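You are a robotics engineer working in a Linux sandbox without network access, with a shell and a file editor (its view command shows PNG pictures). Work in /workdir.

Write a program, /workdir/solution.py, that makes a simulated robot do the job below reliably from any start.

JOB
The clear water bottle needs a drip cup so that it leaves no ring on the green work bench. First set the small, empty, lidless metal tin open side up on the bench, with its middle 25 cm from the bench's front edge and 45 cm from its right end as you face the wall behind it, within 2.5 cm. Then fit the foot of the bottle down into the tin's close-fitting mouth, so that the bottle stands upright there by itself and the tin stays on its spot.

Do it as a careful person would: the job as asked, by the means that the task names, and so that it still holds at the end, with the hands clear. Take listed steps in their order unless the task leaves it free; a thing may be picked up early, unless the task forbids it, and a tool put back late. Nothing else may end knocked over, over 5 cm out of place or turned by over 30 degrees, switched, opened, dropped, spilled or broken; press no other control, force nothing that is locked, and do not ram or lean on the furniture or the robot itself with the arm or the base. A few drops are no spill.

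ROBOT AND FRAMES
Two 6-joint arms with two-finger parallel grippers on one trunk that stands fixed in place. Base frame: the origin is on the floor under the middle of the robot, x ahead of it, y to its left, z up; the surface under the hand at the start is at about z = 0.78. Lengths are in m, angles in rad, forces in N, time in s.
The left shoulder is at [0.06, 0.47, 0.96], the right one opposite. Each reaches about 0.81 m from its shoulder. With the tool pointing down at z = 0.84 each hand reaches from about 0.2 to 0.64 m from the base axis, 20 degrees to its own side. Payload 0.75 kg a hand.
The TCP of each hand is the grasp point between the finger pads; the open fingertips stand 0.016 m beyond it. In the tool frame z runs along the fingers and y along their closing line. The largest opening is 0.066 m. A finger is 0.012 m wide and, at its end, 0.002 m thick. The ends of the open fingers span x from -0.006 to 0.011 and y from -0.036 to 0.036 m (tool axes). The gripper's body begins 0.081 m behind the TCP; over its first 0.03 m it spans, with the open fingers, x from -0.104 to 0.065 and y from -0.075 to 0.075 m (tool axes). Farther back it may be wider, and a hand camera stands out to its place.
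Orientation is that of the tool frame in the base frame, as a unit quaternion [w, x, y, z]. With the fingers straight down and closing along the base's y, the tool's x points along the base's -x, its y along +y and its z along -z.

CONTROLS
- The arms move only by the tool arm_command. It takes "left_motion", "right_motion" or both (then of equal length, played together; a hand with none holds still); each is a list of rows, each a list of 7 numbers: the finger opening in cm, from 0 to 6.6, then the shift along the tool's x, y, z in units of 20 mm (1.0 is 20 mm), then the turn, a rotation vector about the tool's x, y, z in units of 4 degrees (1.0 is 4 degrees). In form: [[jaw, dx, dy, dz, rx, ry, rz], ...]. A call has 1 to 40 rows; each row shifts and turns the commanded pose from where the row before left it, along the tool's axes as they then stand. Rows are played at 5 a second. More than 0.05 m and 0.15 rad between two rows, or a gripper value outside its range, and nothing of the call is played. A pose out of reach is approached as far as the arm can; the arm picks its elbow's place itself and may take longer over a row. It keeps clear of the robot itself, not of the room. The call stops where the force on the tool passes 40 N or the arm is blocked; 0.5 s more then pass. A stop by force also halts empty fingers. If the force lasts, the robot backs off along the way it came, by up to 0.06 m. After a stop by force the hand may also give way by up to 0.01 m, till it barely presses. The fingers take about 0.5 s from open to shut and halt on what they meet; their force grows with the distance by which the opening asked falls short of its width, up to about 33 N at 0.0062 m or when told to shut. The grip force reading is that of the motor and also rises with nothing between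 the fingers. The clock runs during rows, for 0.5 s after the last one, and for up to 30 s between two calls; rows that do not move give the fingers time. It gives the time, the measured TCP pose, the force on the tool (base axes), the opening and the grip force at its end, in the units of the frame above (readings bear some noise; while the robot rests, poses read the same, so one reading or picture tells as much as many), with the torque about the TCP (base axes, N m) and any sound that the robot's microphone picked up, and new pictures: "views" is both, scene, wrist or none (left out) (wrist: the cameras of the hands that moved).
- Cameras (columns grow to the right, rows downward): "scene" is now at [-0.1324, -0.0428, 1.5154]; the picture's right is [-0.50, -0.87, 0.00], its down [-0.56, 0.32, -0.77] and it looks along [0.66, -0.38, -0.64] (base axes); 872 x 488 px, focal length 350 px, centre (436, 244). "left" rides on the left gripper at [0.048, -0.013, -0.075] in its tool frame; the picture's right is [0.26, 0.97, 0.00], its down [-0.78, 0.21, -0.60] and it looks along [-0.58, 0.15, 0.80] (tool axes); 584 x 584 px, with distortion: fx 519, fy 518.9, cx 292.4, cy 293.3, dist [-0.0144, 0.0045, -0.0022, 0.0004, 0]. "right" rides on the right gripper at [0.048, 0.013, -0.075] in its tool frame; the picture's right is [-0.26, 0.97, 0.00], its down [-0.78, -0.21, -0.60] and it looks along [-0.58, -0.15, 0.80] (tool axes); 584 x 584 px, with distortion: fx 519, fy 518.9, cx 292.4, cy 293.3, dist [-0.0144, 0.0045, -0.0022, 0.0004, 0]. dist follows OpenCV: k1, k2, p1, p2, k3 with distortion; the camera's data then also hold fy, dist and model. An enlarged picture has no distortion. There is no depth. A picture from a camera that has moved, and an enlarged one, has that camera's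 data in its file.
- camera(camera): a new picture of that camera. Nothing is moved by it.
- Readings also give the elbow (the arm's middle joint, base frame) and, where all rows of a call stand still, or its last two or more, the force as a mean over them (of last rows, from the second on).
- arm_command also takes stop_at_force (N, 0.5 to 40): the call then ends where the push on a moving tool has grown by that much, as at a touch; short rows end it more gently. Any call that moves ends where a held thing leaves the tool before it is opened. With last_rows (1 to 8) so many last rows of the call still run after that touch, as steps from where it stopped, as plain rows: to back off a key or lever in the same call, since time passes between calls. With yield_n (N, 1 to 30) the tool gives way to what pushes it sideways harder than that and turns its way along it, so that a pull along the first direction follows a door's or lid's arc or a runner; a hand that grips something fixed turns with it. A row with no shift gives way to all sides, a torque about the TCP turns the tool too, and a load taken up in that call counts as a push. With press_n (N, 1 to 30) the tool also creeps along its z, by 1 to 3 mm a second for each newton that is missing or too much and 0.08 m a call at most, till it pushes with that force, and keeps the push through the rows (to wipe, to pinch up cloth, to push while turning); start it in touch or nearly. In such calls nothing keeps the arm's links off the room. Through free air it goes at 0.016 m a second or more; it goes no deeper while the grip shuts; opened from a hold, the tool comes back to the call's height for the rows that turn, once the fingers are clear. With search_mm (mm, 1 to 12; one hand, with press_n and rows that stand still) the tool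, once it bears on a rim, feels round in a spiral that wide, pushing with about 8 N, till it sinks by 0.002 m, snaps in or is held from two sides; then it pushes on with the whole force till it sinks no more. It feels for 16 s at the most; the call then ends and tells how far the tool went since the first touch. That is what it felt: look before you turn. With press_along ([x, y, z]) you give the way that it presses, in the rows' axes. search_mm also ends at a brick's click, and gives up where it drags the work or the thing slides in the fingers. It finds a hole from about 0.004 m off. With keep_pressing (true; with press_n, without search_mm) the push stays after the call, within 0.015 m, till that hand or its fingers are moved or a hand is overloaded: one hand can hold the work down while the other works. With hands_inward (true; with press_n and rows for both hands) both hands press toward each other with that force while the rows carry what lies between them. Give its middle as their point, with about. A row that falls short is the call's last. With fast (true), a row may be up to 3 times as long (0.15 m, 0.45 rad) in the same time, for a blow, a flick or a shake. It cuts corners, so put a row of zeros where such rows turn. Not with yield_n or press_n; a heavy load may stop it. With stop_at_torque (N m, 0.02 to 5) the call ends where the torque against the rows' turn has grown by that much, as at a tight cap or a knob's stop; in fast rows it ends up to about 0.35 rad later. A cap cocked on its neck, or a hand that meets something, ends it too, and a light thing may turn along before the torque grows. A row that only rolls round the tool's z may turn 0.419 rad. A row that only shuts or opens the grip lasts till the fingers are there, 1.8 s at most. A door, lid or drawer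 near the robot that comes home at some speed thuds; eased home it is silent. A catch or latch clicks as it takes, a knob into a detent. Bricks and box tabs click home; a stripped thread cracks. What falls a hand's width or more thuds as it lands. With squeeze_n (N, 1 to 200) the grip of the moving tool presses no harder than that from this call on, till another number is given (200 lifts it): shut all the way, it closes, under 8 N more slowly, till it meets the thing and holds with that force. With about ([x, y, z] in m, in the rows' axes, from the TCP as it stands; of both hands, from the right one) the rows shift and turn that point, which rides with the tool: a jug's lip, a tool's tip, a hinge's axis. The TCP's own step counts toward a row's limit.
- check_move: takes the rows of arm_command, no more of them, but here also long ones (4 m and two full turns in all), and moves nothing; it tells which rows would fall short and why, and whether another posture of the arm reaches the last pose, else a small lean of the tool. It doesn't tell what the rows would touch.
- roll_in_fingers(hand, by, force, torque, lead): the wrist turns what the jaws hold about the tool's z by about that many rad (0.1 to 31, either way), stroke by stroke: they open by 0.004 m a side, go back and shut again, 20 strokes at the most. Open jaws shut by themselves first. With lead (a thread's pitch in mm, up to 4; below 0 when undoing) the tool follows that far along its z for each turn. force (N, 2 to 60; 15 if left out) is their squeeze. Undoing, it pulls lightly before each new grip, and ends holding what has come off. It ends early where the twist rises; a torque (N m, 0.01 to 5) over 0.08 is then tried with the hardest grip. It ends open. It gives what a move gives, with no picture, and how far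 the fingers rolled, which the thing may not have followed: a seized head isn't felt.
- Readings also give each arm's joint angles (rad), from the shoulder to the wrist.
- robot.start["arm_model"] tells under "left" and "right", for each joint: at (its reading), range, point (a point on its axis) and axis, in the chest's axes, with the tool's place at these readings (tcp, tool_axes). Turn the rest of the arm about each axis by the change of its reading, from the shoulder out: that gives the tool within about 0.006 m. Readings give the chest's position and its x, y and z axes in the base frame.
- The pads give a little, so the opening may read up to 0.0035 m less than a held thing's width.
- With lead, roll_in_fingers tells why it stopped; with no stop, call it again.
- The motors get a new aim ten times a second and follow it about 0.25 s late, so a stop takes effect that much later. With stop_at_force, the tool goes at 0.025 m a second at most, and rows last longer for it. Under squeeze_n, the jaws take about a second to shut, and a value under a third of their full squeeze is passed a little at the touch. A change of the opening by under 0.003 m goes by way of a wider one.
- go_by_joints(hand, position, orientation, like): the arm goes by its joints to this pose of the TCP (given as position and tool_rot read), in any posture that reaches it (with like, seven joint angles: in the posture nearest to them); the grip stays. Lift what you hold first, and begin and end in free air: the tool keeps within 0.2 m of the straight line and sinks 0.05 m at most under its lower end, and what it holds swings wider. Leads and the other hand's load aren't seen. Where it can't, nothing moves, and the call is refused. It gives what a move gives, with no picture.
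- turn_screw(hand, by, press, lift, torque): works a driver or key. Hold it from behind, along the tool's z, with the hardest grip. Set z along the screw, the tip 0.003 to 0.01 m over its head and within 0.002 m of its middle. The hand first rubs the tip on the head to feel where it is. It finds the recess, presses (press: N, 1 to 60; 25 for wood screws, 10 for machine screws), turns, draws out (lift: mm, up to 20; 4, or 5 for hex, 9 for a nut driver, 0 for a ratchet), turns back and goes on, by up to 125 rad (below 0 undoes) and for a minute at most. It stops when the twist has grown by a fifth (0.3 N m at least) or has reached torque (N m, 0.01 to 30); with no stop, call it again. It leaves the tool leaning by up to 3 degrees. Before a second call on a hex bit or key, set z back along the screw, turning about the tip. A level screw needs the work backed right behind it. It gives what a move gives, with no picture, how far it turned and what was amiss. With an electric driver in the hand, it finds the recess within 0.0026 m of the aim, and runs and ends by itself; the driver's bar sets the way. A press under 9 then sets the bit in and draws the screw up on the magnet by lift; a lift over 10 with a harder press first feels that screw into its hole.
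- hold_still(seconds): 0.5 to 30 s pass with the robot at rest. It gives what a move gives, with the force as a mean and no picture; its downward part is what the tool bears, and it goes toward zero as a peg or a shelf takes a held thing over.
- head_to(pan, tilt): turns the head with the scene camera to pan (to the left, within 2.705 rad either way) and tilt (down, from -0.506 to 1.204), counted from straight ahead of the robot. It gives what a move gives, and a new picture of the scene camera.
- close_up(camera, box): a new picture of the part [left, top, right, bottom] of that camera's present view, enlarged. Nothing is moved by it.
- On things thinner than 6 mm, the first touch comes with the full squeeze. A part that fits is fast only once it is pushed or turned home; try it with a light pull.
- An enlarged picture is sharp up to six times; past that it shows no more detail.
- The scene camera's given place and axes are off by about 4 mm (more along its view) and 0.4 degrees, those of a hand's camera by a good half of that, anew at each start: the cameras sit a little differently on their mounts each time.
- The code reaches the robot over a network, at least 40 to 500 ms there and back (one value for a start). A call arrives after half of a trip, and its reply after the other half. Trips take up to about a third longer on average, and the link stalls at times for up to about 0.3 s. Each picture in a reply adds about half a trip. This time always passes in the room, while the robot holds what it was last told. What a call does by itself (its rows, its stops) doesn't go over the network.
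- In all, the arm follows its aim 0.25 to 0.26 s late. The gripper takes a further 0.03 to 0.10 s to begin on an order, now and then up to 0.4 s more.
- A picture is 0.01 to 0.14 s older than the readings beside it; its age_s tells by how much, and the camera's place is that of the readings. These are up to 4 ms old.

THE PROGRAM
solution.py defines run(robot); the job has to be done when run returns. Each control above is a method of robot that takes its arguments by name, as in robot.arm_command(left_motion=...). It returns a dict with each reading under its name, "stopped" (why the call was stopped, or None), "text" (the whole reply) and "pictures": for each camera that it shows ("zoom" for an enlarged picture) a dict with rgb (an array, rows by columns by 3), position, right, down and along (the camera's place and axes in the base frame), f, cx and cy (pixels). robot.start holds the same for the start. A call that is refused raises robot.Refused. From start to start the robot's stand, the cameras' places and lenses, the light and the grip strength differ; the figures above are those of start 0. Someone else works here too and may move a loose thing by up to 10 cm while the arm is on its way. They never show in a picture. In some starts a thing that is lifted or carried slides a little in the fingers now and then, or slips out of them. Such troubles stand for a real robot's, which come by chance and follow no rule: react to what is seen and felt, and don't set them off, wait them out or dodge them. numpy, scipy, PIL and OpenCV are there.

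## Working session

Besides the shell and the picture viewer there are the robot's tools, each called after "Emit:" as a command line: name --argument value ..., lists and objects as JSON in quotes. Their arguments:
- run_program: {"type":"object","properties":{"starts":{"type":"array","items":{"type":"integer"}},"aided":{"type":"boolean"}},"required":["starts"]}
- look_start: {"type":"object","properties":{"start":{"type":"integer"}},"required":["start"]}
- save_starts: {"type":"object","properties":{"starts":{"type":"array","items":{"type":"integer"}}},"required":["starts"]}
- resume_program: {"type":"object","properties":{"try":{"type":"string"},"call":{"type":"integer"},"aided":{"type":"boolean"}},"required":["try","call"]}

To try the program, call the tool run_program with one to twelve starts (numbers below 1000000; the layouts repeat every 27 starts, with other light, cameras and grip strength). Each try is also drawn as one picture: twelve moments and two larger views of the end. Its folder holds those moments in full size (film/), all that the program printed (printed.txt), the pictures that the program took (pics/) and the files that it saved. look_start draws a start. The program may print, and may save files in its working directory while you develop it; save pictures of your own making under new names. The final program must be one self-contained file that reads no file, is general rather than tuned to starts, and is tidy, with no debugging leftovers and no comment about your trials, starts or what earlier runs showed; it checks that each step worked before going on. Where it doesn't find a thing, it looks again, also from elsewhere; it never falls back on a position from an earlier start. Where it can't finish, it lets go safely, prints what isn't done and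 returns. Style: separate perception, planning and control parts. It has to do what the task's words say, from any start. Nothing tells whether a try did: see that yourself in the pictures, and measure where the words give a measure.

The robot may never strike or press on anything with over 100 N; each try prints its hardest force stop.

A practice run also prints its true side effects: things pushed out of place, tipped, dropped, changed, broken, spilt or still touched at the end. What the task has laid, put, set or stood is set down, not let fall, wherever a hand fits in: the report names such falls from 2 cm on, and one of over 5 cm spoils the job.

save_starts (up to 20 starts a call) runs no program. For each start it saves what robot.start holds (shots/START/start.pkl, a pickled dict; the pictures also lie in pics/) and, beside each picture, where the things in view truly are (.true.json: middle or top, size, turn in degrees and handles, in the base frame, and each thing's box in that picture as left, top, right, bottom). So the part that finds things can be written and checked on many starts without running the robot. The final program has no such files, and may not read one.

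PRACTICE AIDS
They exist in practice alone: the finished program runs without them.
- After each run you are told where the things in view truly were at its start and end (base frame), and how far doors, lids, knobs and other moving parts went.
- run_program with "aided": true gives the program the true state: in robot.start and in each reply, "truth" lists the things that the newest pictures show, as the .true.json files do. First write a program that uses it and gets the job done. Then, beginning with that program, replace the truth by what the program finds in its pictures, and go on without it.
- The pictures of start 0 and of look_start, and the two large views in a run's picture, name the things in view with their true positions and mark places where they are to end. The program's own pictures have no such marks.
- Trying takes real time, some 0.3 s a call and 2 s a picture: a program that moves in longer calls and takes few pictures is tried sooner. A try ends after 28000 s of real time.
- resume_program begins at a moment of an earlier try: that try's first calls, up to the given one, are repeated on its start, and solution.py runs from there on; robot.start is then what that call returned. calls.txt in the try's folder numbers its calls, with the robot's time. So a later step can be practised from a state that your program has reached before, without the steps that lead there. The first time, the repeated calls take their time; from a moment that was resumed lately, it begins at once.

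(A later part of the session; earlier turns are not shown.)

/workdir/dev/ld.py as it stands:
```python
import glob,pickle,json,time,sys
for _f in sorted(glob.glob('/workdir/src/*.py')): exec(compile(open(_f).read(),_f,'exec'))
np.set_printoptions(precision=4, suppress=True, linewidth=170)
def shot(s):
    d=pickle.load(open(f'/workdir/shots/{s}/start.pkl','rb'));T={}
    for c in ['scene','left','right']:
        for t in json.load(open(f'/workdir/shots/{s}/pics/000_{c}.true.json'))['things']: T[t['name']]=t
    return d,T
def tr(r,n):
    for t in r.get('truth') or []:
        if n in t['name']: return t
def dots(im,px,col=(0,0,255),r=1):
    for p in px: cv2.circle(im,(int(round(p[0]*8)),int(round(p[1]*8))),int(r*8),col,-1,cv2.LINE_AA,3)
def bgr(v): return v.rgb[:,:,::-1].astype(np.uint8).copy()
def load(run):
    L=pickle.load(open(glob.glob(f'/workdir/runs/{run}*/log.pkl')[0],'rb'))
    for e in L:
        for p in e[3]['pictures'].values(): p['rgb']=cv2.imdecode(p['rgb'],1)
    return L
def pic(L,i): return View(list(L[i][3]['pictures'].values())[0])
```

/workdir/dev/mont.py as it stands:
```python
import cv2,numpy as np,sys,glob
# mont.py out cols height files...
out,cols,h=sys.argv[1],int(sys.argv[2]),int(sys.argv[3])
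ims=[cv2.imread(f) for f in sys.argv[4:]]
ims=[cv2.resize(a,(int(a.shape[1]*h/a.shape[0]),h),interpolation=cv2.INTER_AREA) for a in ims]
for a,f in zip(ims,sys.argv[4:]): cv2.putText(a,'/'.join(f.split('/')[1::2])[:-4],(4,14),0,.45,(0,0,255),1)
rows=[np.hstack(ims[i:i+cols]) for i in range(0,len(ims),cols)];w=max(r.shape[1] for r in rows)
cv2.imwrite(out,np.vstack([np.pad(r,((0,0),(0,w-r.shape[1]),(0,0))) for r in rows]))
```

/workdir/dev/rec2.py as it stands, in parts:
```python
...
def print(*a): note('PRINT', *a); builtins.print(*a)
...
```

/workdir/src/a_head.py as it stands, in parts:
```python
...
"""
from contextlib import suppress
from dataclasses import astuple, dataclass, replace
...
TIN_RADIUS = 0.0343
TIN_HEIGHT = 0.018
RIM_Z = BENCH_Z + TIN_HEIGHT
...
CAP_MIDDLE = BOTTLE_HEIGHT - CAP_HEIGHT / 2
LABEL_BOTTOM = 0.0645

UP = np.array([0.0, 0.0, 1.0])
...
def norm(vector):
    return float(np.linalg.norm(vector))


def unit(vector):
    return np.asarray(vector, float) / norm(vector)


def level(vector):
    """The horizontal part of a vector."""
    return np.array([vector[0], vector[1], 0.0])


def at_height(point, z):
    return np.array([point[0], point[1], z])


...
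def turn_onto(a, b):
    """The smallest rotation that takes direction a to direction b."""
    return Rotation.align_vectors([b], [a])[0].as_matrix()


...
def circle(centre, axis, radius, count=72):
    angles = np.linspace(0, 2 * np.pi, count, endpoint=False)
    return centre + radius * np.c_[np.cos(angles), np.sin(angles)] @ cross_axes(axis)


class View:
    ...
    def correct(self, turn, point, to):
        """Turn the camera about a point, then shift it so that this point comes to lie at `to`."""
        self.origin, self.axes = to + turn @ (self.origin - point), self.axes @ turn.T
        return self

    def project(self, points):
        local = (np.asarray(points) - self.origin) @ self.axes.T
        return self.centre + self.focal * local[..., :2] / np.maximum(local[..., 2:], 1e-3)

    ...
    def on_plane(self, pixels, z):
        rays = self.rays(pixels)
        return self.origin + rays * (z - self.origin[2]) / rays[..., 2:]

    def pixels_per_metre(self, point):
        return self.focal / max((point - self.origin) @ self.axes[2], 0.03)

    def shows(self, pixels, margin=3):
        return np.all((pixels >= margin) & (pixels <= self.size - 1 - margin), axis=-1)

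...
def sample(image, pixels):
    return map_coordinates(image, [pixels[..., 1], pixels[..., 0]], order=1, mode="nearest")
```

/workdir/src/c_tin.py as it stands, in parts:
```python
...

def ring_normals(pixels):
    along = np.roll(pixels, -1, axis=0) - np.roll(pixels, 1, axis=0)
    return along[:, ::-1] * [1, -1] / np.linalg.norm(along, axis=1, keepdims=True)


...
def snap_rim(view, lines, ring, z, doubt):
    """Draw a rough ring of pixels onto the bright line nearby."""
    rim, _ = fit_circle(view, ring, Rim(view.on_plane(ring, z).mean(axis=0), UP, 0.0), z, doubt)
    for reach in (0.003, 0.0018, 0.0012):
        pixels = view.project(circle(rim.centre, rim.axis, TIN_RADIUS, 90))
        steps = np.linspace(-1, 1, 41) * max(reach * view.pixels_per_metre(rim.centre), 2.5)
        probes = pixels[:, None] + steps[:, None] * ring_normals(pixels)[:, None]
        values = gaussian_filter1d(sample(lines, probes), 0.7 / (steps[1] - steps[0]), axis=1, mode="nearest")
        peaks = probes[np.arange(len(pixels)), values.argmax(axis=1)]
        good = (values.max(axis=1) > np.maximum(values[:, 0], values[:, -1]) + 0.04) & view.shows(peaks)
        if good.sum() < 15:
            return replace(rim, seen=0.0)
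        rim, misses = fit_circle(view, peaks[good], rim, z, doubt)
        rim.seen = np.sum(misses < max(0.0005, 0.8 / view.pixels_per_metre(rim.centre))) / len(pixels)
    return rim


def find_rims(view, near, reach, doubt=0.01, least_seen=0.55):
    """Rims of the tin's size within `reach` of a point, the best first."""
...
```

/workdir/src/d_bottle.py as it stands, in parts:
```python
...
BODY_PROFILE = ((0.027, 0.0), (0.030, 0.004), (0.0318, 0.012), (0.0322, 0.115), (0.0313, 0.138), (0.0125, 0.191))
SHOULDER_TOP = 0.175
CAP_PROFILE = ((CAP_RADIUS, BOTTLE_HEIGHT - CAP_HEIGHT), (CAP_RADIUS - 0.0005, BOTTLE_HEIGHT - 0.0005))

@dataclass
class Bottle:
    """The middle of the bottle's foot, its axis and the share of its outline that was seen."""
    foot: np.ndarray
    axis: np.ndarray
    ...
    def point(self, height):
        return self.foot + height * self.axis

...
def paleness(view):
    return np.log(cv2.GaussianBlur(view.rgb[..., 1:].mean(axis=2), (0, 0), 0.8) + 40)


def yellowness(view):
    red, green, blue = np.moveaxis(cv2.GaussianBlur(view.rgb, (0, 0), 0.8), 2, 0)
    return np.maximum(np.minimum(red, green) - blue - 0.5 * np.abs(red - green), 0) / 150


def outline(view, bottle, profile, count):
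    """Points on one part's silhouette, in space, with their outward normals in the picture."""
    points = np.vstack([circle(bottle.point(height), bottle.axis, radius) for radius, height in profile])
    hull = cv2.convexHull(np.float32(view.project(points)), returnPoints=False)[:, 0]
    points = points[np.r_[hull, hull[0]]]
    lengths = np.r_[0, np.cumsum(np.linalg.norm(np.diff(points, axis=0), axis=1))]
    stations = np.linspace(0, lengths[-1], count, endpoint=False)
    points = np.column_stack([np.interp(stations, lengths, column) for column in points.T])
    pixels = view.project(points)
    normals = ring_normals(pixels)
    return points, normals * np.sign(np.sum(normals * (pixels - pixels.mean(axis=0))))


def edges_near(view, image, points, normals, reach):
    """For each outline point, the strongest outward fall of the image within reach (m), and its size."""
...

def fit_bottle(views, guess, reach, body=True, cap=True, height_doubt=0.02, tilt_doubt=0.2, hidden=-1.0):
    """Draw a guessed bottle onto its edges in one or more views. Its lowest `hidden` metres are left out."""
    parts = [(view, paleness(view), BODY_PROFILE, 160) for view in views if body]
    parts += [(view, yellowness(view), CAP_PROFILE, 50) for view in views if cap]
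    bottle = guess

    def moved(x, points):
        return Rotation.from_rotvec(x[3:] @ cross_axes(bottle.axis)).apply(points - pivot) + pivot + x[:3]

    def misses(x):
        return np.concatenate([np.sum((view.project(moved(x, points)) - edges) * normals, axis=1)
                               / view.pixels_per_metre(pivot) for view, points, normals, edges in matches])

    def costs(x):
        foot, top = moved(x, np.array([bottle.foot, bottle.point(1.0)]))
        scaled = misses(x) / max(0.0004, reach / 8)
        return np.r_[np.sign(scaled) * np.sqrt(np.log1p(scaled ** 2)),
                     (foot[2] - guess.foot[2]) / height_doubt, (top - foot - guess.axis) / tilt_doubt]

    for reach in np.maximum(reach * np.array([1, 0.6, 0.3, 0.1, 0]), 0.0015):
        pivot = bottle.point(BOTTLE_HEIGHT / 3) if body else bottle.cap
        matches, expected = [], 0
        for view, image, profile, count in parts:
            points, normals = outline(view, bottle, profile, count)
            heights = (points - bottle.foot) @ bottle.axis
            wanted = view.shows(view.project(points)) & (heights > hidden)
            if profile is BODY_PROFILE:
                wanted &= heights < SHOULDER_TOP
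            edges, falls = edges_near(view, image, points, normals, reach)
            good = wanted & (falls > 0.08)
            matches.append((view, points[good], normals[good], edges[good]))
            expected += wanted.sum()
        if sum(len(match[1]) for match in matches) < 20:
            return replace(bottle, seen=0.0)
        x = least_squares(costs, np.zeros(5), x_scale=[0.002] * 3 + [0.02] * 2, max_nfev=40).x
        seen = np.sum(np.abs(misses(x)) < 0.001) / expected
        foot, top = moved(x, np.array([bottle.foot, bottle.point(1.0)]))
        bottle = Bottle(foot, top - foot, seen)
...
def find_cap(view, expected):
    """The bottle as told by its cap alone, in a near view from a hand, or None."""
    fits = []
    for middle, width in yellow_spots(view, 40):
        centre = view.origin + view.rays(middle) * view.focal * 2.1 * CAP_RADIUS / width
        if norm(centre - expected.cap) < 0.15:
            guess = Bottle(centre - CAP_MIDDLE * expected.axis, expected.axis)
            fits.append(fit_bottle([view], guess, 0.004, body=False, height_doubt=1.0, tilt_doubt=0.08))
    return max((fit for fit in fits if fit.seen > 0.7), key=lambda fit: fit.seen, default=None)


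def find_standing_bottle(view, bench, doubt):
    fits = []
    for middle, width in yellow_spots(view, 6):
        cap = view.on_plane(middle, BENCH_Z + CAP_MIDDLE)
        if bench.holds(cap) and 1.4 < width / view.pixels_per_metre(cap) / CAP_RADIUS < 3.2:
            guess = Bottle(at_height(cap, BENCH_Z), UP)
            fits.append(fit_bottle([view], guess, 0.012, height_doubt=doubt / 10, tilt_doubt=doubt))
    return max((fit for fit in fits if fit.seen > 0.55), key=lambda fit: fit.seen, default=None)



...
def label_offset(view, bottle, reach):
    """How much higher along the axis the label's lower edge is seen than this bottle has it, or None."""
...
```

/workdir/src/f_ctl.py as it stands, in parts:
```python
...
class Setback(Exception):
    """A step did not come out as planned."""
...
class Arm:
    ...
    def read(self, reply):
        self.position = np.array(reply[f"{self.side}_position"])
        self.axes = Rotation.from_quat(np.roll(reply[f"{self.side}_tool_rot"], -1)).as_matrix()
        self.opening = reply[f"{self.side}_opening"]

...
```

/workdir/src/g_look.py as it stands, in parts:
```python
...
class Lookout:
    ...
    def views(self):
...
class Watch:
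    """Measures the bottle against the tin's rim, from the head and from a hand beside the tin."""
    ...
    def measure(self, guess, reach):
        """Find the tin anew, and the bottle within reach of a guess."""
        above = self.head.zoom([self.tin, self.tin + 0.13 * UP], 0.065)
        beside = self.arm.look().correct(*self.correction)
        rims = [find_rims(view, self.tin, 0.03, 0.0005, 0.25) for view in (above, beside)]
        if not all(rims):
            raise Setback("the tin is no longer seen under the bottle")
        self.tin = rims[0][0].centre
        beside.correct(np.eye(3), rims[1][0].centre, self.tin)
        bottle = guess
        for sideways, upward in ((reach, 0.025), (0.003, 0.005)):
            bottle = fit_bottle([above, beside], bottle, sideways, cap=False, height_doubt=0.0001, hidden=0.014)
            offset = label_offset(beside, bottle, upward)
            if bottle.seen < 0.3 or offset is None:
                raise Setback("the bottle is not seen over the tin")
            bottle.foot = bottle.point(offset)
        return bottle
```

```bash
cd /workdir; cat > dev/meas.py <<'E'
exec(open('/workdir/dev/ld.py').read())
class Fake:
    def __init__(s,v): s.v=v
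    def zoom(s,*a): return s.v
    def look(s): return s.v
def cases(run):
    L=load(run);w=None
    for i,(n,wh,kw,r) in enumerate(L):
        if wh.endswith('tin_near/zoom'):
            v=pic(L,i);t=tr(r,'used-up');rr=find_rims(v,at_height(t['centre'],RIM_Z),.04,.01,.3)
            if rr: tin=v.on_plane(v.project(rr[0].centre),RIM_Z)
        if wh.endswith('__init__/look'):
            rims=find_rims(pic(L,i),tin,.06,.1,.4)
            if not rims: continue
            w=Watch.__new__(Watch);w.tin=tin;w.correction=(turn_onto(rims[0].axis,UP),rims[0].centre,tin)
        if wh.endswith('measure/look'):
            r=L[i-1][3]
            if not(tr(r,'lid') and tr(r,'used-up')): r=L[i][3]
            mid=np.array(tr(r,'water bottle')['centre']);ax=unit(np.array(tr(r,'lid')['centre'])-mid) if tr(r,'lid') else UP;gap=mid-.1065*ax-at_height(tr(r,'used-up')['centre'],RIM_Z)
            w.head,w.arm=Fake(pic(L,i-1)),Fake(pic(L,i));yield i,w,gap,ax
if __name__=='__main__':
    rng=np.random.default_rng(1);show=[int(x) for x in sys.argv[2:]];E=[]
    for i,w,gap,ax in cases(sys.argv[1]):
        if show and i not in show: continue
        g=Bottle(w.tin+gap+rng.normal(0,.0015,3),unit(ax+rng.normal(0,.012,3)))
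        try: b=w.measure(g,.006)
        except Setback as s: print(i,s);b=g
        E.append(np.r_[i,1e3*(b.foot-w.tin-gap),np.degrees(b.axis-ax)[:2],b.seen])
        if show:
            for k,v in enumerate((w.head.v,w.arm.v)):
                im=bgr(v);dots(im,v.project(outline(v,b,BODY_PROFILE,120)[0]),r=1.5);dots(im,v.project(circle(w.tin,UP,TIN_RADIUS,40)),(255,0,0),r=1.5);dots(im,v.project(circle(b.point(LABEL_BOTTOM),b.axis,.032,40)),(255,0,255),r=1.5)
                if k==0: im=im[:,im.shape[1]//2-150:im.shape[1]//2+150]
                cv2.imwrite(f'/workdir/my/t{i}_{k}.png',im)
    E=np.array(E);print(len(E),'mean',E.mean(0)[1:].round(2),'std',E.std(0)[1:].round(2));bad=(np.abs(E[:,1:6]-np.median(E[:,1:6],0))>[2,2,2,1.5,1.5]).any(1);print(E[bad].round(1))
E
python3 dev/meas.py 032_start2 199 203 215; python3 dev/mont.py my/m.png 6 420 my/t199_?.png my/t203_?.png my/t215_?.png
```

```text
3 mean [-0.02  0.53 -3.    1.09  0.2   0.67] std [0.46 0.25 0.25 1.23 0.13 0.06]
[[199.   -0.7   0.3  -3.3   2.8   0.    0.8]]
```

View /workdir/my/m.png

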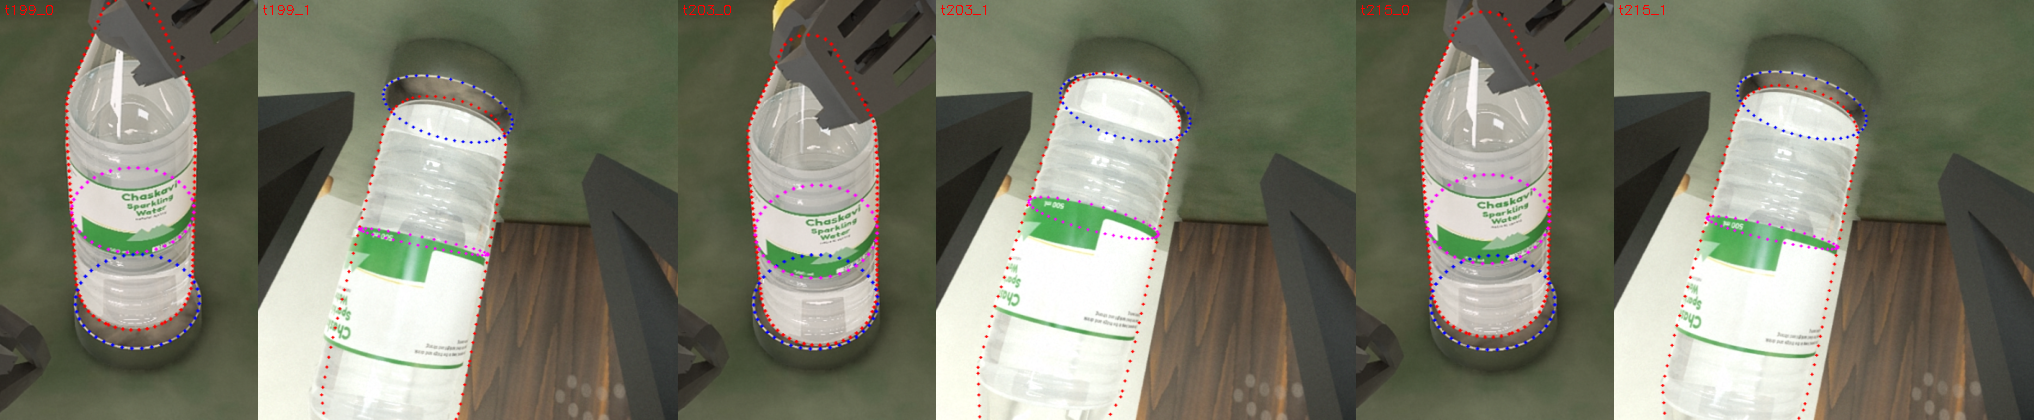

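```bash
cd /workdir; cat > dev/ed.py <<'E'
def sub(f,a,b):
    f='/workdir/src/'+f;s=open(f).read();assert s.count(a)==1,(s.count(a),a);open(f,'w').write(s.replace(a,b))
def between(f,a,b,new):
    f='/workdir/src/'+f;s=open(f).read();i=s.index(a);j=s.index(b,i) if b else len(s);open(f,'w').write(s[:i]+new+s[j:])
E
python3 - <<'E'
exec(open('/workdir/dev/ed.py').read())
between('d_bottle.py','def fit_bottle','    def moved','''def fit_bottle(parts, guess, reach, height_doubt, tilt_doubt):
    """Draw a guessed bottle onto the edges of its parts, which may lie in different views."""
    bottle = guess

''')
between('d_bottle.py','        pivot = bottle.point','            good = wanted','''        pivot = bottle.point(np.mean(parts[0].profile, axis=0)[1])
        matches, expected = [], 0
        for view, image, profile, count, lowest, highest in parts:
            points, normals = outline(view, bottle, profile, count)
            heights = (points - bottle.foot) @ bottle.axis
            wanted = view.shows(view.project(points)) & (lowest < heights) & (heights < highest)
            edges, falls = edges_near(view, image, points, normals, reach)
''')
sub('d_bottle.py','def outline(','''def body_in(view, lowest=-np.inf, highest=SHOULDER_TOP):
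    return Part(view, paleness(view), BODY_PROFILE, 160, lowest, highest)


def cap_in(view):
    return Part(view, yellowness(view), CAP_PROFILE, 50, -np.inf, np.inf)


def outline(''')
sub('d_bottle.py','''

@dataclass
class Bottle:''','''
# One part in one view: the image in which it stands out, and how many outline points between which heights count.
Part = namedtuple("Part", "view image profile count lowest highest")


@dataclass
class Bottle:''')
sub('a_head.py','from contextlib','from collections import namedtuple\nfrom contextlib')
sub('a_head.py','LABEL_BOTTOM = 0.0645','LABEL_BOTTOM = 0.0615')
sub('d_bottle.py','fit_bottle([view], guess, 0.004, body=False, height_doubt=1.0','fit_bottle([cap_in(view)], guess, 0.004, height_doubt=1.0')
sub('d_bottle.py','fit_bottle([view], guess, 0.012, height_doubt=doubt / 10, tilt_doubt=doubt)','fit_bottle([body_in(view), cap_in(view)], guess, 0.012, doubt / 10, doubt)')
between('g_look.py','        bottle = guess\n',None,'''        parts = [body_in(above, lowest=0.014), body_in(beside, lowest=0.014, highest=0.045)]
        bottle = guess
        for sideways, upward in ((reach, 0.025), (0.003, 0.005)):
            offset = label_offset(beside, bottle, upward)
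            if offset is not None:
                bottle = fit_bottle(parts, replace(bottle, foot=bottle.point(offset)), sideways, 0.0001, 0.05)
            if offset is None or bottle.seen < 0.4:
                raise Setback("the bottle is not seen over the tin")
        return bottle
''')
E
python3 dev/meas.py 032_start2; python3 dev/meas.py 032_start1;  dev/tr 032_start1 | sed -n '/take_body/,$p' | sed 's/MOVE //; s/SEE //; s/open //; s/seat\///' | head -52 | cut -c1-150
```

```text
13 mean [ 0.28  0.25  0.38 -0.67  0.28  0.89] std [1.79 0.37 1.19 1.21 0.15 0.03]
[[215.    0.7   0.4  -1.7  -0.    0.2   0.8]
 [229.   -5.7   0.2  -2.8   3.3   0.1   0.8]]
267 the tin is no longer seen under the bottle
30 mean [ 1.38  0.1   0.24 -1.25 -0.38  0.85] std [1.54 0.7  1.4  0.38 0.27 0.16]
[[ 80.    5.6   0.8  -3.9  -0.8  -0.5   0.9]
 [ 87.    5.2   1.4  -3.4  -0.9  -0.5   0.8]
 [180.    3.2   1.2  -2.5  -0.7  -0.7   0.8]
 [193.    3.1  -0.7  -2.4  -0.7  -0.    0.8]
 [267.   -2.5   1.2  -0.9  -0.8   0.4   0. ]]
#247 377.0 l take_body/move [0.4079 0.0875 0.9181] 0.066 0.0 F [4 -1 7] 
#248 378.8 l take_body/settle/nudge [0.4205 0.0712 0.9017] 0.066 0.1 F [-8 8 7] 
#249 380.2 l take_body/settle/nudge [0.4176 0.0756 0.8939] 0.066 0.0 F [2 -2 5] 
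#250 TRUE take_body/look tin [0.465 0.023 0.789] 0 bottle [0.464 0.023 0.901] 1 gap [1 0 -3] [-1.1 0 ]
#250 mount_error [-1.6 -0.2 4.6]
#250 find_label [0.4675 0.0305 0.8702] near [0.4635 0.0242 0.8688]
#251 382.8 l take_body/settle/nudge [0.4426 0.0555 0.8881] 0.066 0.0 F [-9 9 5] 
#252 TRUE take_body/look tin [0.465 0.022 0.789] 0 bottle [0.464 0.022 0.901] 1 gap [1 0 -3] [-1.1 0 ]
#252 find_label [0.4677 0.0291 0.8675] near [0.4675 0.0305 0.8702]
#253 384.7 l take_body/settle/nudge [0.4536 0.0449 0.8824] 0.066 0.0 F [-9 8 8] 
#254 386.3 l take_body/settle/nudge [0.454 0.0449 0.8826] 0.066 0.0 F [9 -11 -11] 
#255 387.6 l take_body/settle/nudge [0.4535 0.0455 0.8834] 0.066 0.0 F [10 -10 -10] 
#256 389.6 l take_body/settle/nudge [0.4688 0.0263 0.8799] 0.066 0.1 F [-10 9 6] 
#257 391.2 l take_body/grip [0.4691 0.0253 0.8793] 0.0573 32.4 F [-9 11 5] 
#258 393.8 l press_home/press_together [0.4682 0.0249 0.878] 0.0571 32.1 F [5 -7 23] 
#258 393.8 r press_home/press_together [0.4622 0.0097 0.9946] 0.0281 33.0 F [6 7 23] 
#259 401.9 l press_home/press_together [0.4621 0.0271 0.8603] 0.0571 31.6 F [-2 -2 16] 
#259 401.9 r press_home/press_together [0.4556 0.0089 0.9824] 0.0275 33.5 F [-10 -6 13] 
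#260 403.7 l press_home/press_together [0.4647 0.0276 0.8601] 0.0571 31.9 F [-2 3 0] STOP stopped in row 5 left hand: the force on the tool passed its
#260 403.7 r press_home/press_together [0.4606 0.012 0.9823] 0.0274 33.7 F [10 14 6] STOP stopped in row 5 left hand: the force on the tool passed its
#260 PRINT While pressing an arm stopped: stopped in row 5 left hand: the force on the tool passed its limit at 40 N the readings are from after the s
#261 405.1 l grip [0.4647 0.0274 0.8594] 0.066 0.1 F [-0 1 -1] 
#262 407.9 l nudge [0.4239 0.0702 0.8763] 0.066 0.0 F [10 -9 -10] 
#263 410.9 l move [0.3837 0.1154 0.8556] 0.066 0.0 F [3 -0 -11] 
#264 412.5 l settle/nudge [0.3873 0.1092 0.855] 0.066 0.2 F [-1 -0 6] 
#265 413.9 l settle/nudge [0.3865 0.1098 0.8479] 0.066 0.1 F [0 -1 6] 
#266 TRUE remeasure/measure/zoom tin [0.459 0.025 0.789] 0 bottle [0.459 0.025 0.89] 1 gap [-1 1 -14] [0.6 -0.6]
#267 TRUE remeasure/measure/look tin [0.459 0.025 0.789] 0 bottle [0.459 0.025 0.89] 1 gap [-1 1 -14] [0.6 -0.6]
#267 find_rims [[0.4533 0.0332 0.7983] [0 -0] 0.38]
#267 find_rims []
#267 PRINT Looking again: the tin is no longer seen under the bottle.
#268 416.6 l park/park/move [0.3519 0.1473 0.9319] 0.066 0.0 F [10 -11 -6] 
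#269 420.6 l park/park/move [0.3234 0.4708 1.2206] 0.066 0.1 F [-7 -0 -14] 
#270 423.1 r park/park/grip [0.4597 0.0116 0.9822] 0.066 0.0 F [3 3 2] 
#271 424.9 r park/park/move [0.4247 -0.0324 1.0548] 0.066 0.1 F [13 15 0] 
#272 429.0 r park/park/move [0.3295 -0.4755 1.2137] 0.066 0.2 F [-1 1 -10] 
#273 TRUE tin/views/zoom tin [0.459 0.025 0.789] 0 bottle [0.459 0.025 0.89] 0 
#273 find_rims []
#274 TRUE tin/views/face tin [0.459 0.025 0.789] 0 bottle [0.459 0.025 0.89] 0 
#275 TRUE tin/views/zoom tin [0.459 0.025 0.789] 0 bottle [0.459 0.025 0.89] 0 
#275 find_rims []
#276 TRUE tin/views/face tin [0.459 0.025 0.789] 0 bottle [0.459 0.025 0.89] 0 
#277 TRUE tin/views/zoom tin [0.459 0.025 0.789] 0 bottle [0.459 0.025 0.89] 0 
#277 find_rims []
#278 TRUE tin/views/face tin [0.459 0.025 0.789] 0 bottle [0.459 0.025 0.89] 0 
#279 TRUE tin/views/zoom tin [0.459 0.025 0.789] 0 bottle [0.459 0.025 0.89] 0 
#279 find_rims []
#280 440.5 l tin/views/move [0.2795 0.2305 1.1023] 0.066 0.0 F [-8 8 -7] 
#281 TRUE tin/views/look tin [0.459 0.025 0.789] 0 bottle [0.459 0.025 0.89] 0 gap [0 0 -15] [0 0]
#282 444.5 l tin/views/park/move [0.3266 0.47 1.2171] 0.066 0.2 F [-2 -1 -7] 
#282 find_rims []
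#283 449.2 r tin/views/move [0.2649 -0.2204 1.1011] 0.066 0.1 F [-6 -9 -7] 
```

```bash
cd /workdir; python3 dev/meas.py 032_start1 80 54 267; python3 dev/mont.py my/m.png 6 420 my/t54_?.png my/t80_?.png my/t267_?.png; dev/tr 032_start1 | grep -E "^#(31|54|80|87) SEE find_rims"
```

```text
267 the tin is no longer seen under the bottle
3 mean [ 1.2   0.06 -1.27 -0.31 -0.31  0.57] std [2.76 0.55 2.06 0.55 0.24 0.4 ]
[[80.   5.1  0.8 -4.  -0.4 -0.5  0.8]]
#31 SEE find_rims [[0.4692 0.0235 0.8107] [-1.8 1.1] 0.86]
#54 SEE find_rims [[0.4652 0.0301 0.7978] [0 -0] 0.61]
#54 SEE find_rims [[0.4651 0.0298 0.7981] [0 0] 0.5]
#80 SEE find_rims [[0.4638 0.0283 0.7985] [-0 -0] 0.37]
#80 SEE find_rims [[0.4547 0.034  0.8031] [-0 0] 0.42]
#87 SEE find_rims [[0.4606 0.0253 0.7985] [-0 -0] 0.37]
#87 SEE find_rims [[0.4533 0.03  0.802 ] [-0 -0] 0.31]
```

View /workdir/my/m.png

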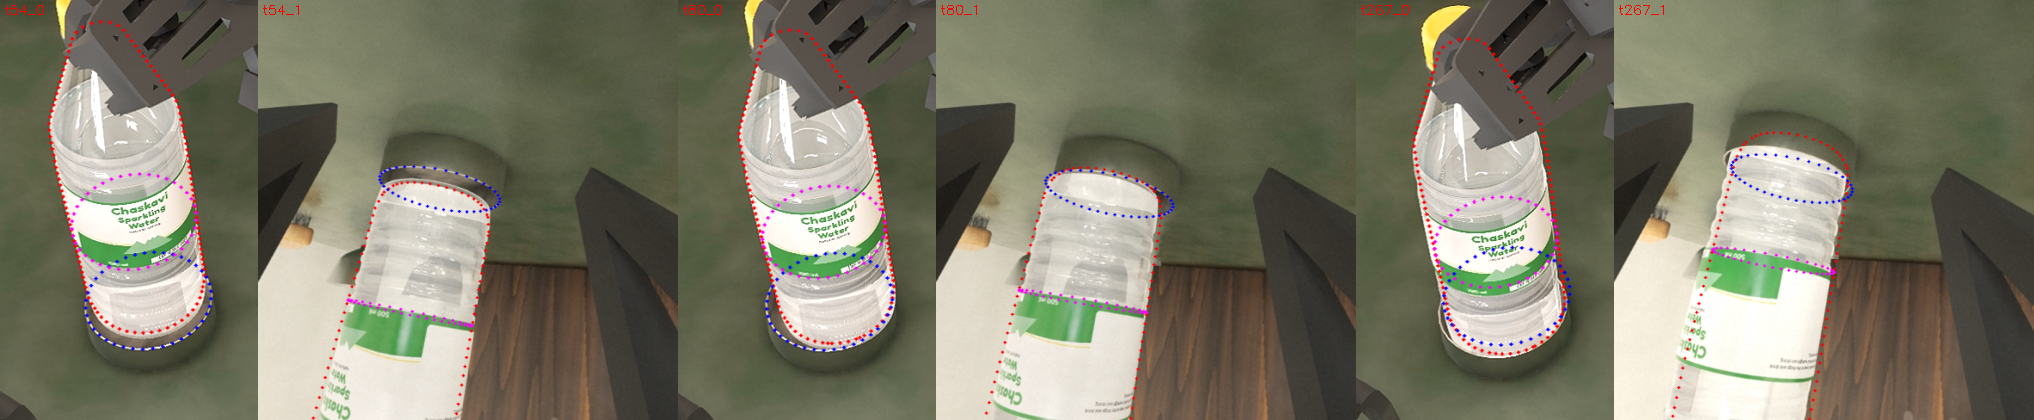

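```bash
cd /workdir; cat >> src/c_tin.py <<'E'


def follow_rim(view, near, reach):
    """The middle of a level rim by the outer edge of its near half, which shows even with the bottle in it."""
    grey = np.log(cv2.GaussianBlur(view.rgb.mean(axis=2), (0, 0), 1.0) + 20)
    ring = circle(np.zeros(3), UP, RIM_OUTSIDE, 90)
    pixels = view.project(near + ring)
    outward = ring_normals(pixels)
    outward *= 1.5 * np.sign(np.sum(outward * (pixels - pixels.mean(axis=0))))
    facing = ring @ unit(level(view.origin - near)) > -0.1 * RIM_OUTSIDE
    for span, step in ((reach, 0.0006), (0.001, 0.0001)):
        shifts = np.arange(-span, span, step)
        centres = near + np.stack(np.meshgrid(shifts, shifts, [0.0]), axis=-1).reshape(-1, 3)
        pixels = view.project(centres[:, None] + ring[facing])
        falls = sample(grey, pixels - outward[facing]) - sample(grey, pixels + outward[facing])
        best = np.tanh(falls / 0.3).sum(axis=1).argmax()
        near = centres[best]
    return near if np.mean(falls[best] > 0.1) > 0.6 else None
E
python3 - <<'E'
exec(open('/workdir/dev/ed.py').read())
sub('a_head.py','TIN_HEIGHT =','RIM_OUTSIDE = 0.0352\nTIN_HEIGHT =')
between('g_look.py','        rims = [find_rims(view, self.tin','        parts = ','''        mouths = [follow_rim(view, self.tin, 0.03) for view in (above, beside)]
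        if any(mouth is None for mouth in mouths):
            raise Setback("the tin is no longer seen under the bottle")
        self.tin = mouths[0]
        beside.correct(np.eye(3), mouths[1], self.tin)
''')
E
cat > dev/cal.py <<'E'
src=open('/workdir/dev/meas.py').read();exec(src[:src.index("if __name__")])
import copy
C={r:[] for r in sys.argv[1:]}
for r in C:
    for i,w,gap,ax in cases(r):
        m=follow_rim(w.head.v,w.tin,.03)
        if m is not None: w.tin=m
        C[r].append((i,copy.deepcopy(w),gap,ax))
def test(tag):
  for r,cs in C.items():
    rng=np.random.default_rng(1);E=[]
    for i,w,gap,ax in cs[::-1][::max(1,len(cs)//12)]:
        w=copy.deepcopy(w);g=Bottle(w.tin+gap+rng.normal(0,.0015,3),unit(ax+rng.normal(0,.012,3)))
        try: b=w.measure(g,.006)
        except Setback as s: print(i,s);continue
        E.append(np.r_[1e3*(b.foot-w.tin-gap),np.degrees(b.axis-ax)[:2],b.seen])
    E=np.array(E);print(tag,r,len(E),'mean',E.mean(0).round(2),'std',E.std(0).round(2),'last',E[0].round(1))
test('base')
BODY_PROFILE = ((0.027, 0.0), (0.030, 0.004), (0.0318, 0.012), (0.0322, 0.113), (0.0313, 0.135), (0.0125, 0.188));test('-3')
RIM_OUTSIDE=.0348;test('r348')
E
python3 dev/cal.py 032_start1 032_start2; dev/tr 032_start2 | grep -B3 "SOUND" | cut -c1-330 | head
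```

```text
base 032_start1 15 mean [-0.17 -0.05  1.02 -0.96 -0.39  0.85] std [3.49 0.82 0.88 1.62 0.28 0.04] last [ 2.3 -0.8  1.2 -2.  -0.4  0.9]
base 032_start2 13 mean [-0.81  0.57 -0.28  1.26  0.12  0.73] std [1.29 0.39 1.11 1.01 0.25 0.06] last [-1.2  0.3  1.   0.4  0.3  0.8]
-3 032_start1 15 mean [-1.27 -0.11  0.39  1.22 -0.24  0.84] std [3.73 0.83 0.93 1.81 0.29 0.03] last [ 1.5 -0.9  0.6 -0.3 -0.2  0.9]
-3 032_start2 13 mean [-1.44  0.44 -0.71  2.7   0.2   0.68] std [1.26 0.52 0.84 1.11 0.41 0.04] last [-1.5  0.1  0.8  1.2  0.5  0.7]
r348 032_start1 15 mean [ 0.2  -0.1   0.5   0.85 -0.27  0.84] std [4.22 0.73 0.98 2.08 0.27 0.04] last [ 1.5 -1.   0.5  0.  -0.2  0.9]
r348 032_start2 13 mean [-1.03  0.25 -0.32  2.7   0.21  0.7 ] std [0.76 0.56 0.75 1.32 0.38 0.03] last [-1.5 -0.1  0.8  1.4  0.6  0.7]
#239 PRINT Looking again: the foot did not find the tins mouth.
#240 MOVE 372.3 l park/park/move [0.3784 0.0842 0.9316] open 0.0659 0.0 F [11 -12 -4] 
#241 MOVE 376.5 l park/park/move [0.3258 0.4717 1.2176] open 0.0659 0.0 F [-6 -3 -14] 
#242 MOVE 378.5 r park/park/grip [0.5223 -0.1448 0.9876] open 0.0659 0.0 F [-2 -0 -2] SOUND right hand out of reach approached as far as the arm can: row 1 row 1: the arm cant take that pose from this posture; short by 0.0 m and 0.052 rad
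```

```bash
cd /workdir; python3 dev/meas.py 032_start1
```

```text
30 mean [-0.63 -0.05  1.06 -0.78 -0.37  0.85] std [4.05 0.79 0.62 1.64 0.27 0.03]
[[ 48.    1.9  -0.7   0.9  -1.9  -0.2   0.9]
 [ 54.   -3.7  -0.8   0.5   0.5  -0.4   0.8]
 [ 58.    2.3  -0.    0.4  -1.4  -0.2   0.9]
 [ 61.   -5.4   0.3   0.3   1.2  -0.6   0.8]
 [ 64.    7.1   0.6   2.5  -4.4  -0.7   0.8]
 [ 67.   -8.7  -1.1   1.3   2.3   0.1   0.8]
 [ 73.    2.4  -0.5   1.8  -2.1  -0.2   0.9]
 [ 76.   -3.3  -1.3   1.    0.1  -0.    0.8]
 [ 80.    2.8   1.2   1.1  -1.7  -0.5   0.9]
 [ 87.    3.5   1.6   0.6  -2.   -0.6   0.9]
 [170.    5.9   0.1   1.6  -3.5  -0.4   0.8]
 [176.   -2.9  -0.8   1.    0.3  -0.1   0.8]
 [180.    2.3   1.3   0.5  -1.8  -0.8   0.9]
 [186.   -7.6  -0.3   1.2   1.8  -0.3   0.8]
 [189.    5.7   0.2   2.9  -4.1  -0.7   0.8]
 [196.   -2.7   0.5   1.4  -0.   -0.5   0.8]
 [199.   -4.3   0.2   1.    0.7  -0.5   0.8]
 [202.   -3.5  -1.2   0.2   0.6   0.1   0.9]
 [239.   -9.4  -0.4   1.2   2.3  -0.1   0.8]
 [242.   -2.7  -0.5   1.3   0.   -0.3   0.8]
 [267.    2.3  -0.8   1.   -2.   -0.3   0.9]]
```

```bash
cd /workdir; python3 - <<'E'
exec(open('/workdir/dev/ed.py').read())
between('c_tin.py','def follow_rim',None,'''def follow_rim(view, near, reach):
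    """The middle of a level rim by its near half, the outermost bright edge even with the bottle in it, or None."""
    grey = np.log(cv2.GaussianBlur(view.rgb.mean(axis=2), (0, 0), 0.8) + 20)
    ring = circle(np.zeros(3), UP, RIM_OUTSIDE, 90)
    pixels = view.project(near + ring)
    outward = outward_normals(pixels)
    facing = ring @ unit(level(view.origin - near)) > -0.1 * RIM_OUTSIDE

    def falls(centres, steps):
        pixels = view.project(centres[:, None] + ring[facing])
        outside = np.max([sample(grey, pixels + step * outward[facing]) for step in steps], axis=0)
        return np.tanh((sample(grey, pixels - 1.5 * outward[facing]) - outside) / 0.4)

    band = np.arange(1.5, 0.009 * view.pixels_per_metre(near), 1.5)
    for span, step in ((reach, 0.0005), (0.0008, 0.0001)):
        shifts = np.arange(-span, span, step)
        centres = near + np.stack(np.meshgrid(shifts, shifts, [0.0]), axis=-1).reshape(-1, 3)
        centres = centres[np.argsort(falls(centres, band[:1]).sum(axis=1))[-1000:]]
        scores = falls(centres, band)
        best = scores.sum(axis=1).argmax()
        near = centres[best]
    return near if np.mean(scores[best] > 0.2) > 0.55 else None
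''')
sub('c_tin.py','''def ring_normals(pixels):
    along = np.roll(pixels, -1, axis=0) - np.roll(pixels, 1, axis=0)
    return along[:, ::-1] * [1, -1] / np.linalg.norm(along, axis=1, keepdims=True)''','''def outward_normals(pixels):
    along = np.roll(pixels, -1, axis=0) - np.roll(pixels, 1, axis=0)
    normals = along[:, ::-1] * [1, -1] / np.linalg.norm(along, axis=1, keepdims=True)
    return normals * np.sign(np.sum(normals * (pixels - pixels.mean(axis=0))))''')
sub('c_tin.py','steps[:, None] * ring_normals(pixels)','steps[:, None] * outward_normals(pixels)')
sub('d_bottle.py','''    pixels = view.project(points)
    normals = ring_normals(pixels)
    return points, normals * np.sign(np.sum(normals * (pixels - pixels.mean(axis=0))))''','''    return points, outward_normals(view.project(points))''')
sub('c_tin.py','''    pixels = view.project(near + ring)
    outward = outward_normals(pixels)''','''    outward = outward_normals(view.project(near + ring))''')
E
python3 dev/cal.py 032_start1 032_start2;python3 dev/meas.py 032_start1
```

```text
base 032_start1 15 mean [ 0.38  0.01  1.09 -1.22 -0.41  0.85] std [3.7  0.81 0.91 1.7  0.28 0.04] last [ 2.5 -0.8  1.2 -2.1 -0.4  0.9]
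base 032_start2 13 mean [-0.37  0.58  0.38  0.77  0.12  0.77] std [0.49 0.38 0.43 0.65 0.21 0.04] last [-1.3  0.3  1.   0.4  0.3  0.8]
-3 032_start1 15 mean [-0.73 -0.05  0.46  0.95 -0.27  0.85] std [3.92 0.8  0.93 1.88 0.29 0.04] last [ 1.6 -0.9  0.6 -0.4 -0.2  0.9]
-3 032_start2 13 mean [-1.05  0.46 -0.1   2.33  0.17  0.7 ] std [0.66 0.5  0.69 1.33 0.37 0.02] last [-1.6  0.1  0.8  1.2  0.5  0.7]
r348 032_start1 15 mean [ 0.12 -0.08  0.49  0.85 -0.27  0.85] std [3.69 0.78 0.93 1.82 0.28 0.04] last [ 1.5 -1.   0.6 -0.1 -0.2  0.9]
r348 032_start2 13 mean [-0.9   0.28 -0.09  2.47  0.21  0.7 ] std [0.68 0.55 0.67 1.37 0.38 0.03] last [-1.5 -0.   0.8  1.4  0.6  0.7]
30 mean [-0.18 -0.01  1.09 -1.01 -0.39  0.86] std [3.84 0.78 0.59 1.54 0.27 0.03]
[[ 61.   -5.6   0.3   0.3   1.2  -0.5   0.8]
 [ 64.    7.1   0.6   2.5  -4.4  -0.7   0.8]
 [ 67.   -8.7  -1.1   1.3   2.2   0.1   0.8]
 [ 76.   -3.7  -1.3   1.    0.2   0.    0.8]
 [ 80.    2.7   1.3   1.1  -1.7  -0.5   0.9]
 [ 87.    3.5   1.6   0.7  -2.1  -0.6   0.9]
 [176.   -3.3  -0.8   0.9   0.5  -0.1   0.8]
 [186.   -7.2  -0.4   1.2   1.5  -0.3   0.8]
 [189.    6.2   0.2   3.   -4.3  -0.7   0.8]
 [199.   -4.3   0.2   1.    0.6  -0.5   0.8]
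 [239.   -9.3  -0.4   1.2   2.2  -0.1   0.8]
 [242.   -3.   -0.5   1.3   0.2  -0.3   0.8]]
```

```bash
cd /workdir; python3 dev/meas.py 032_start1 64 67 87; python3 dev/mont.py my/m.png 6 420 my/t64_?.png my/t67_?.png my/t87_?.png
```

```text
3 mean [ 0.83  0.36  1.61 -1.55 -0.4   0.83] std [6.78 1.14 0.82 2.72 0.34 0.03]
[[64.   7.4  0.6  2.7 -4.6 -0.7  0.8]
 [67.  -8.5 -1.1  1.5  2.   0.1  0.8]]
```

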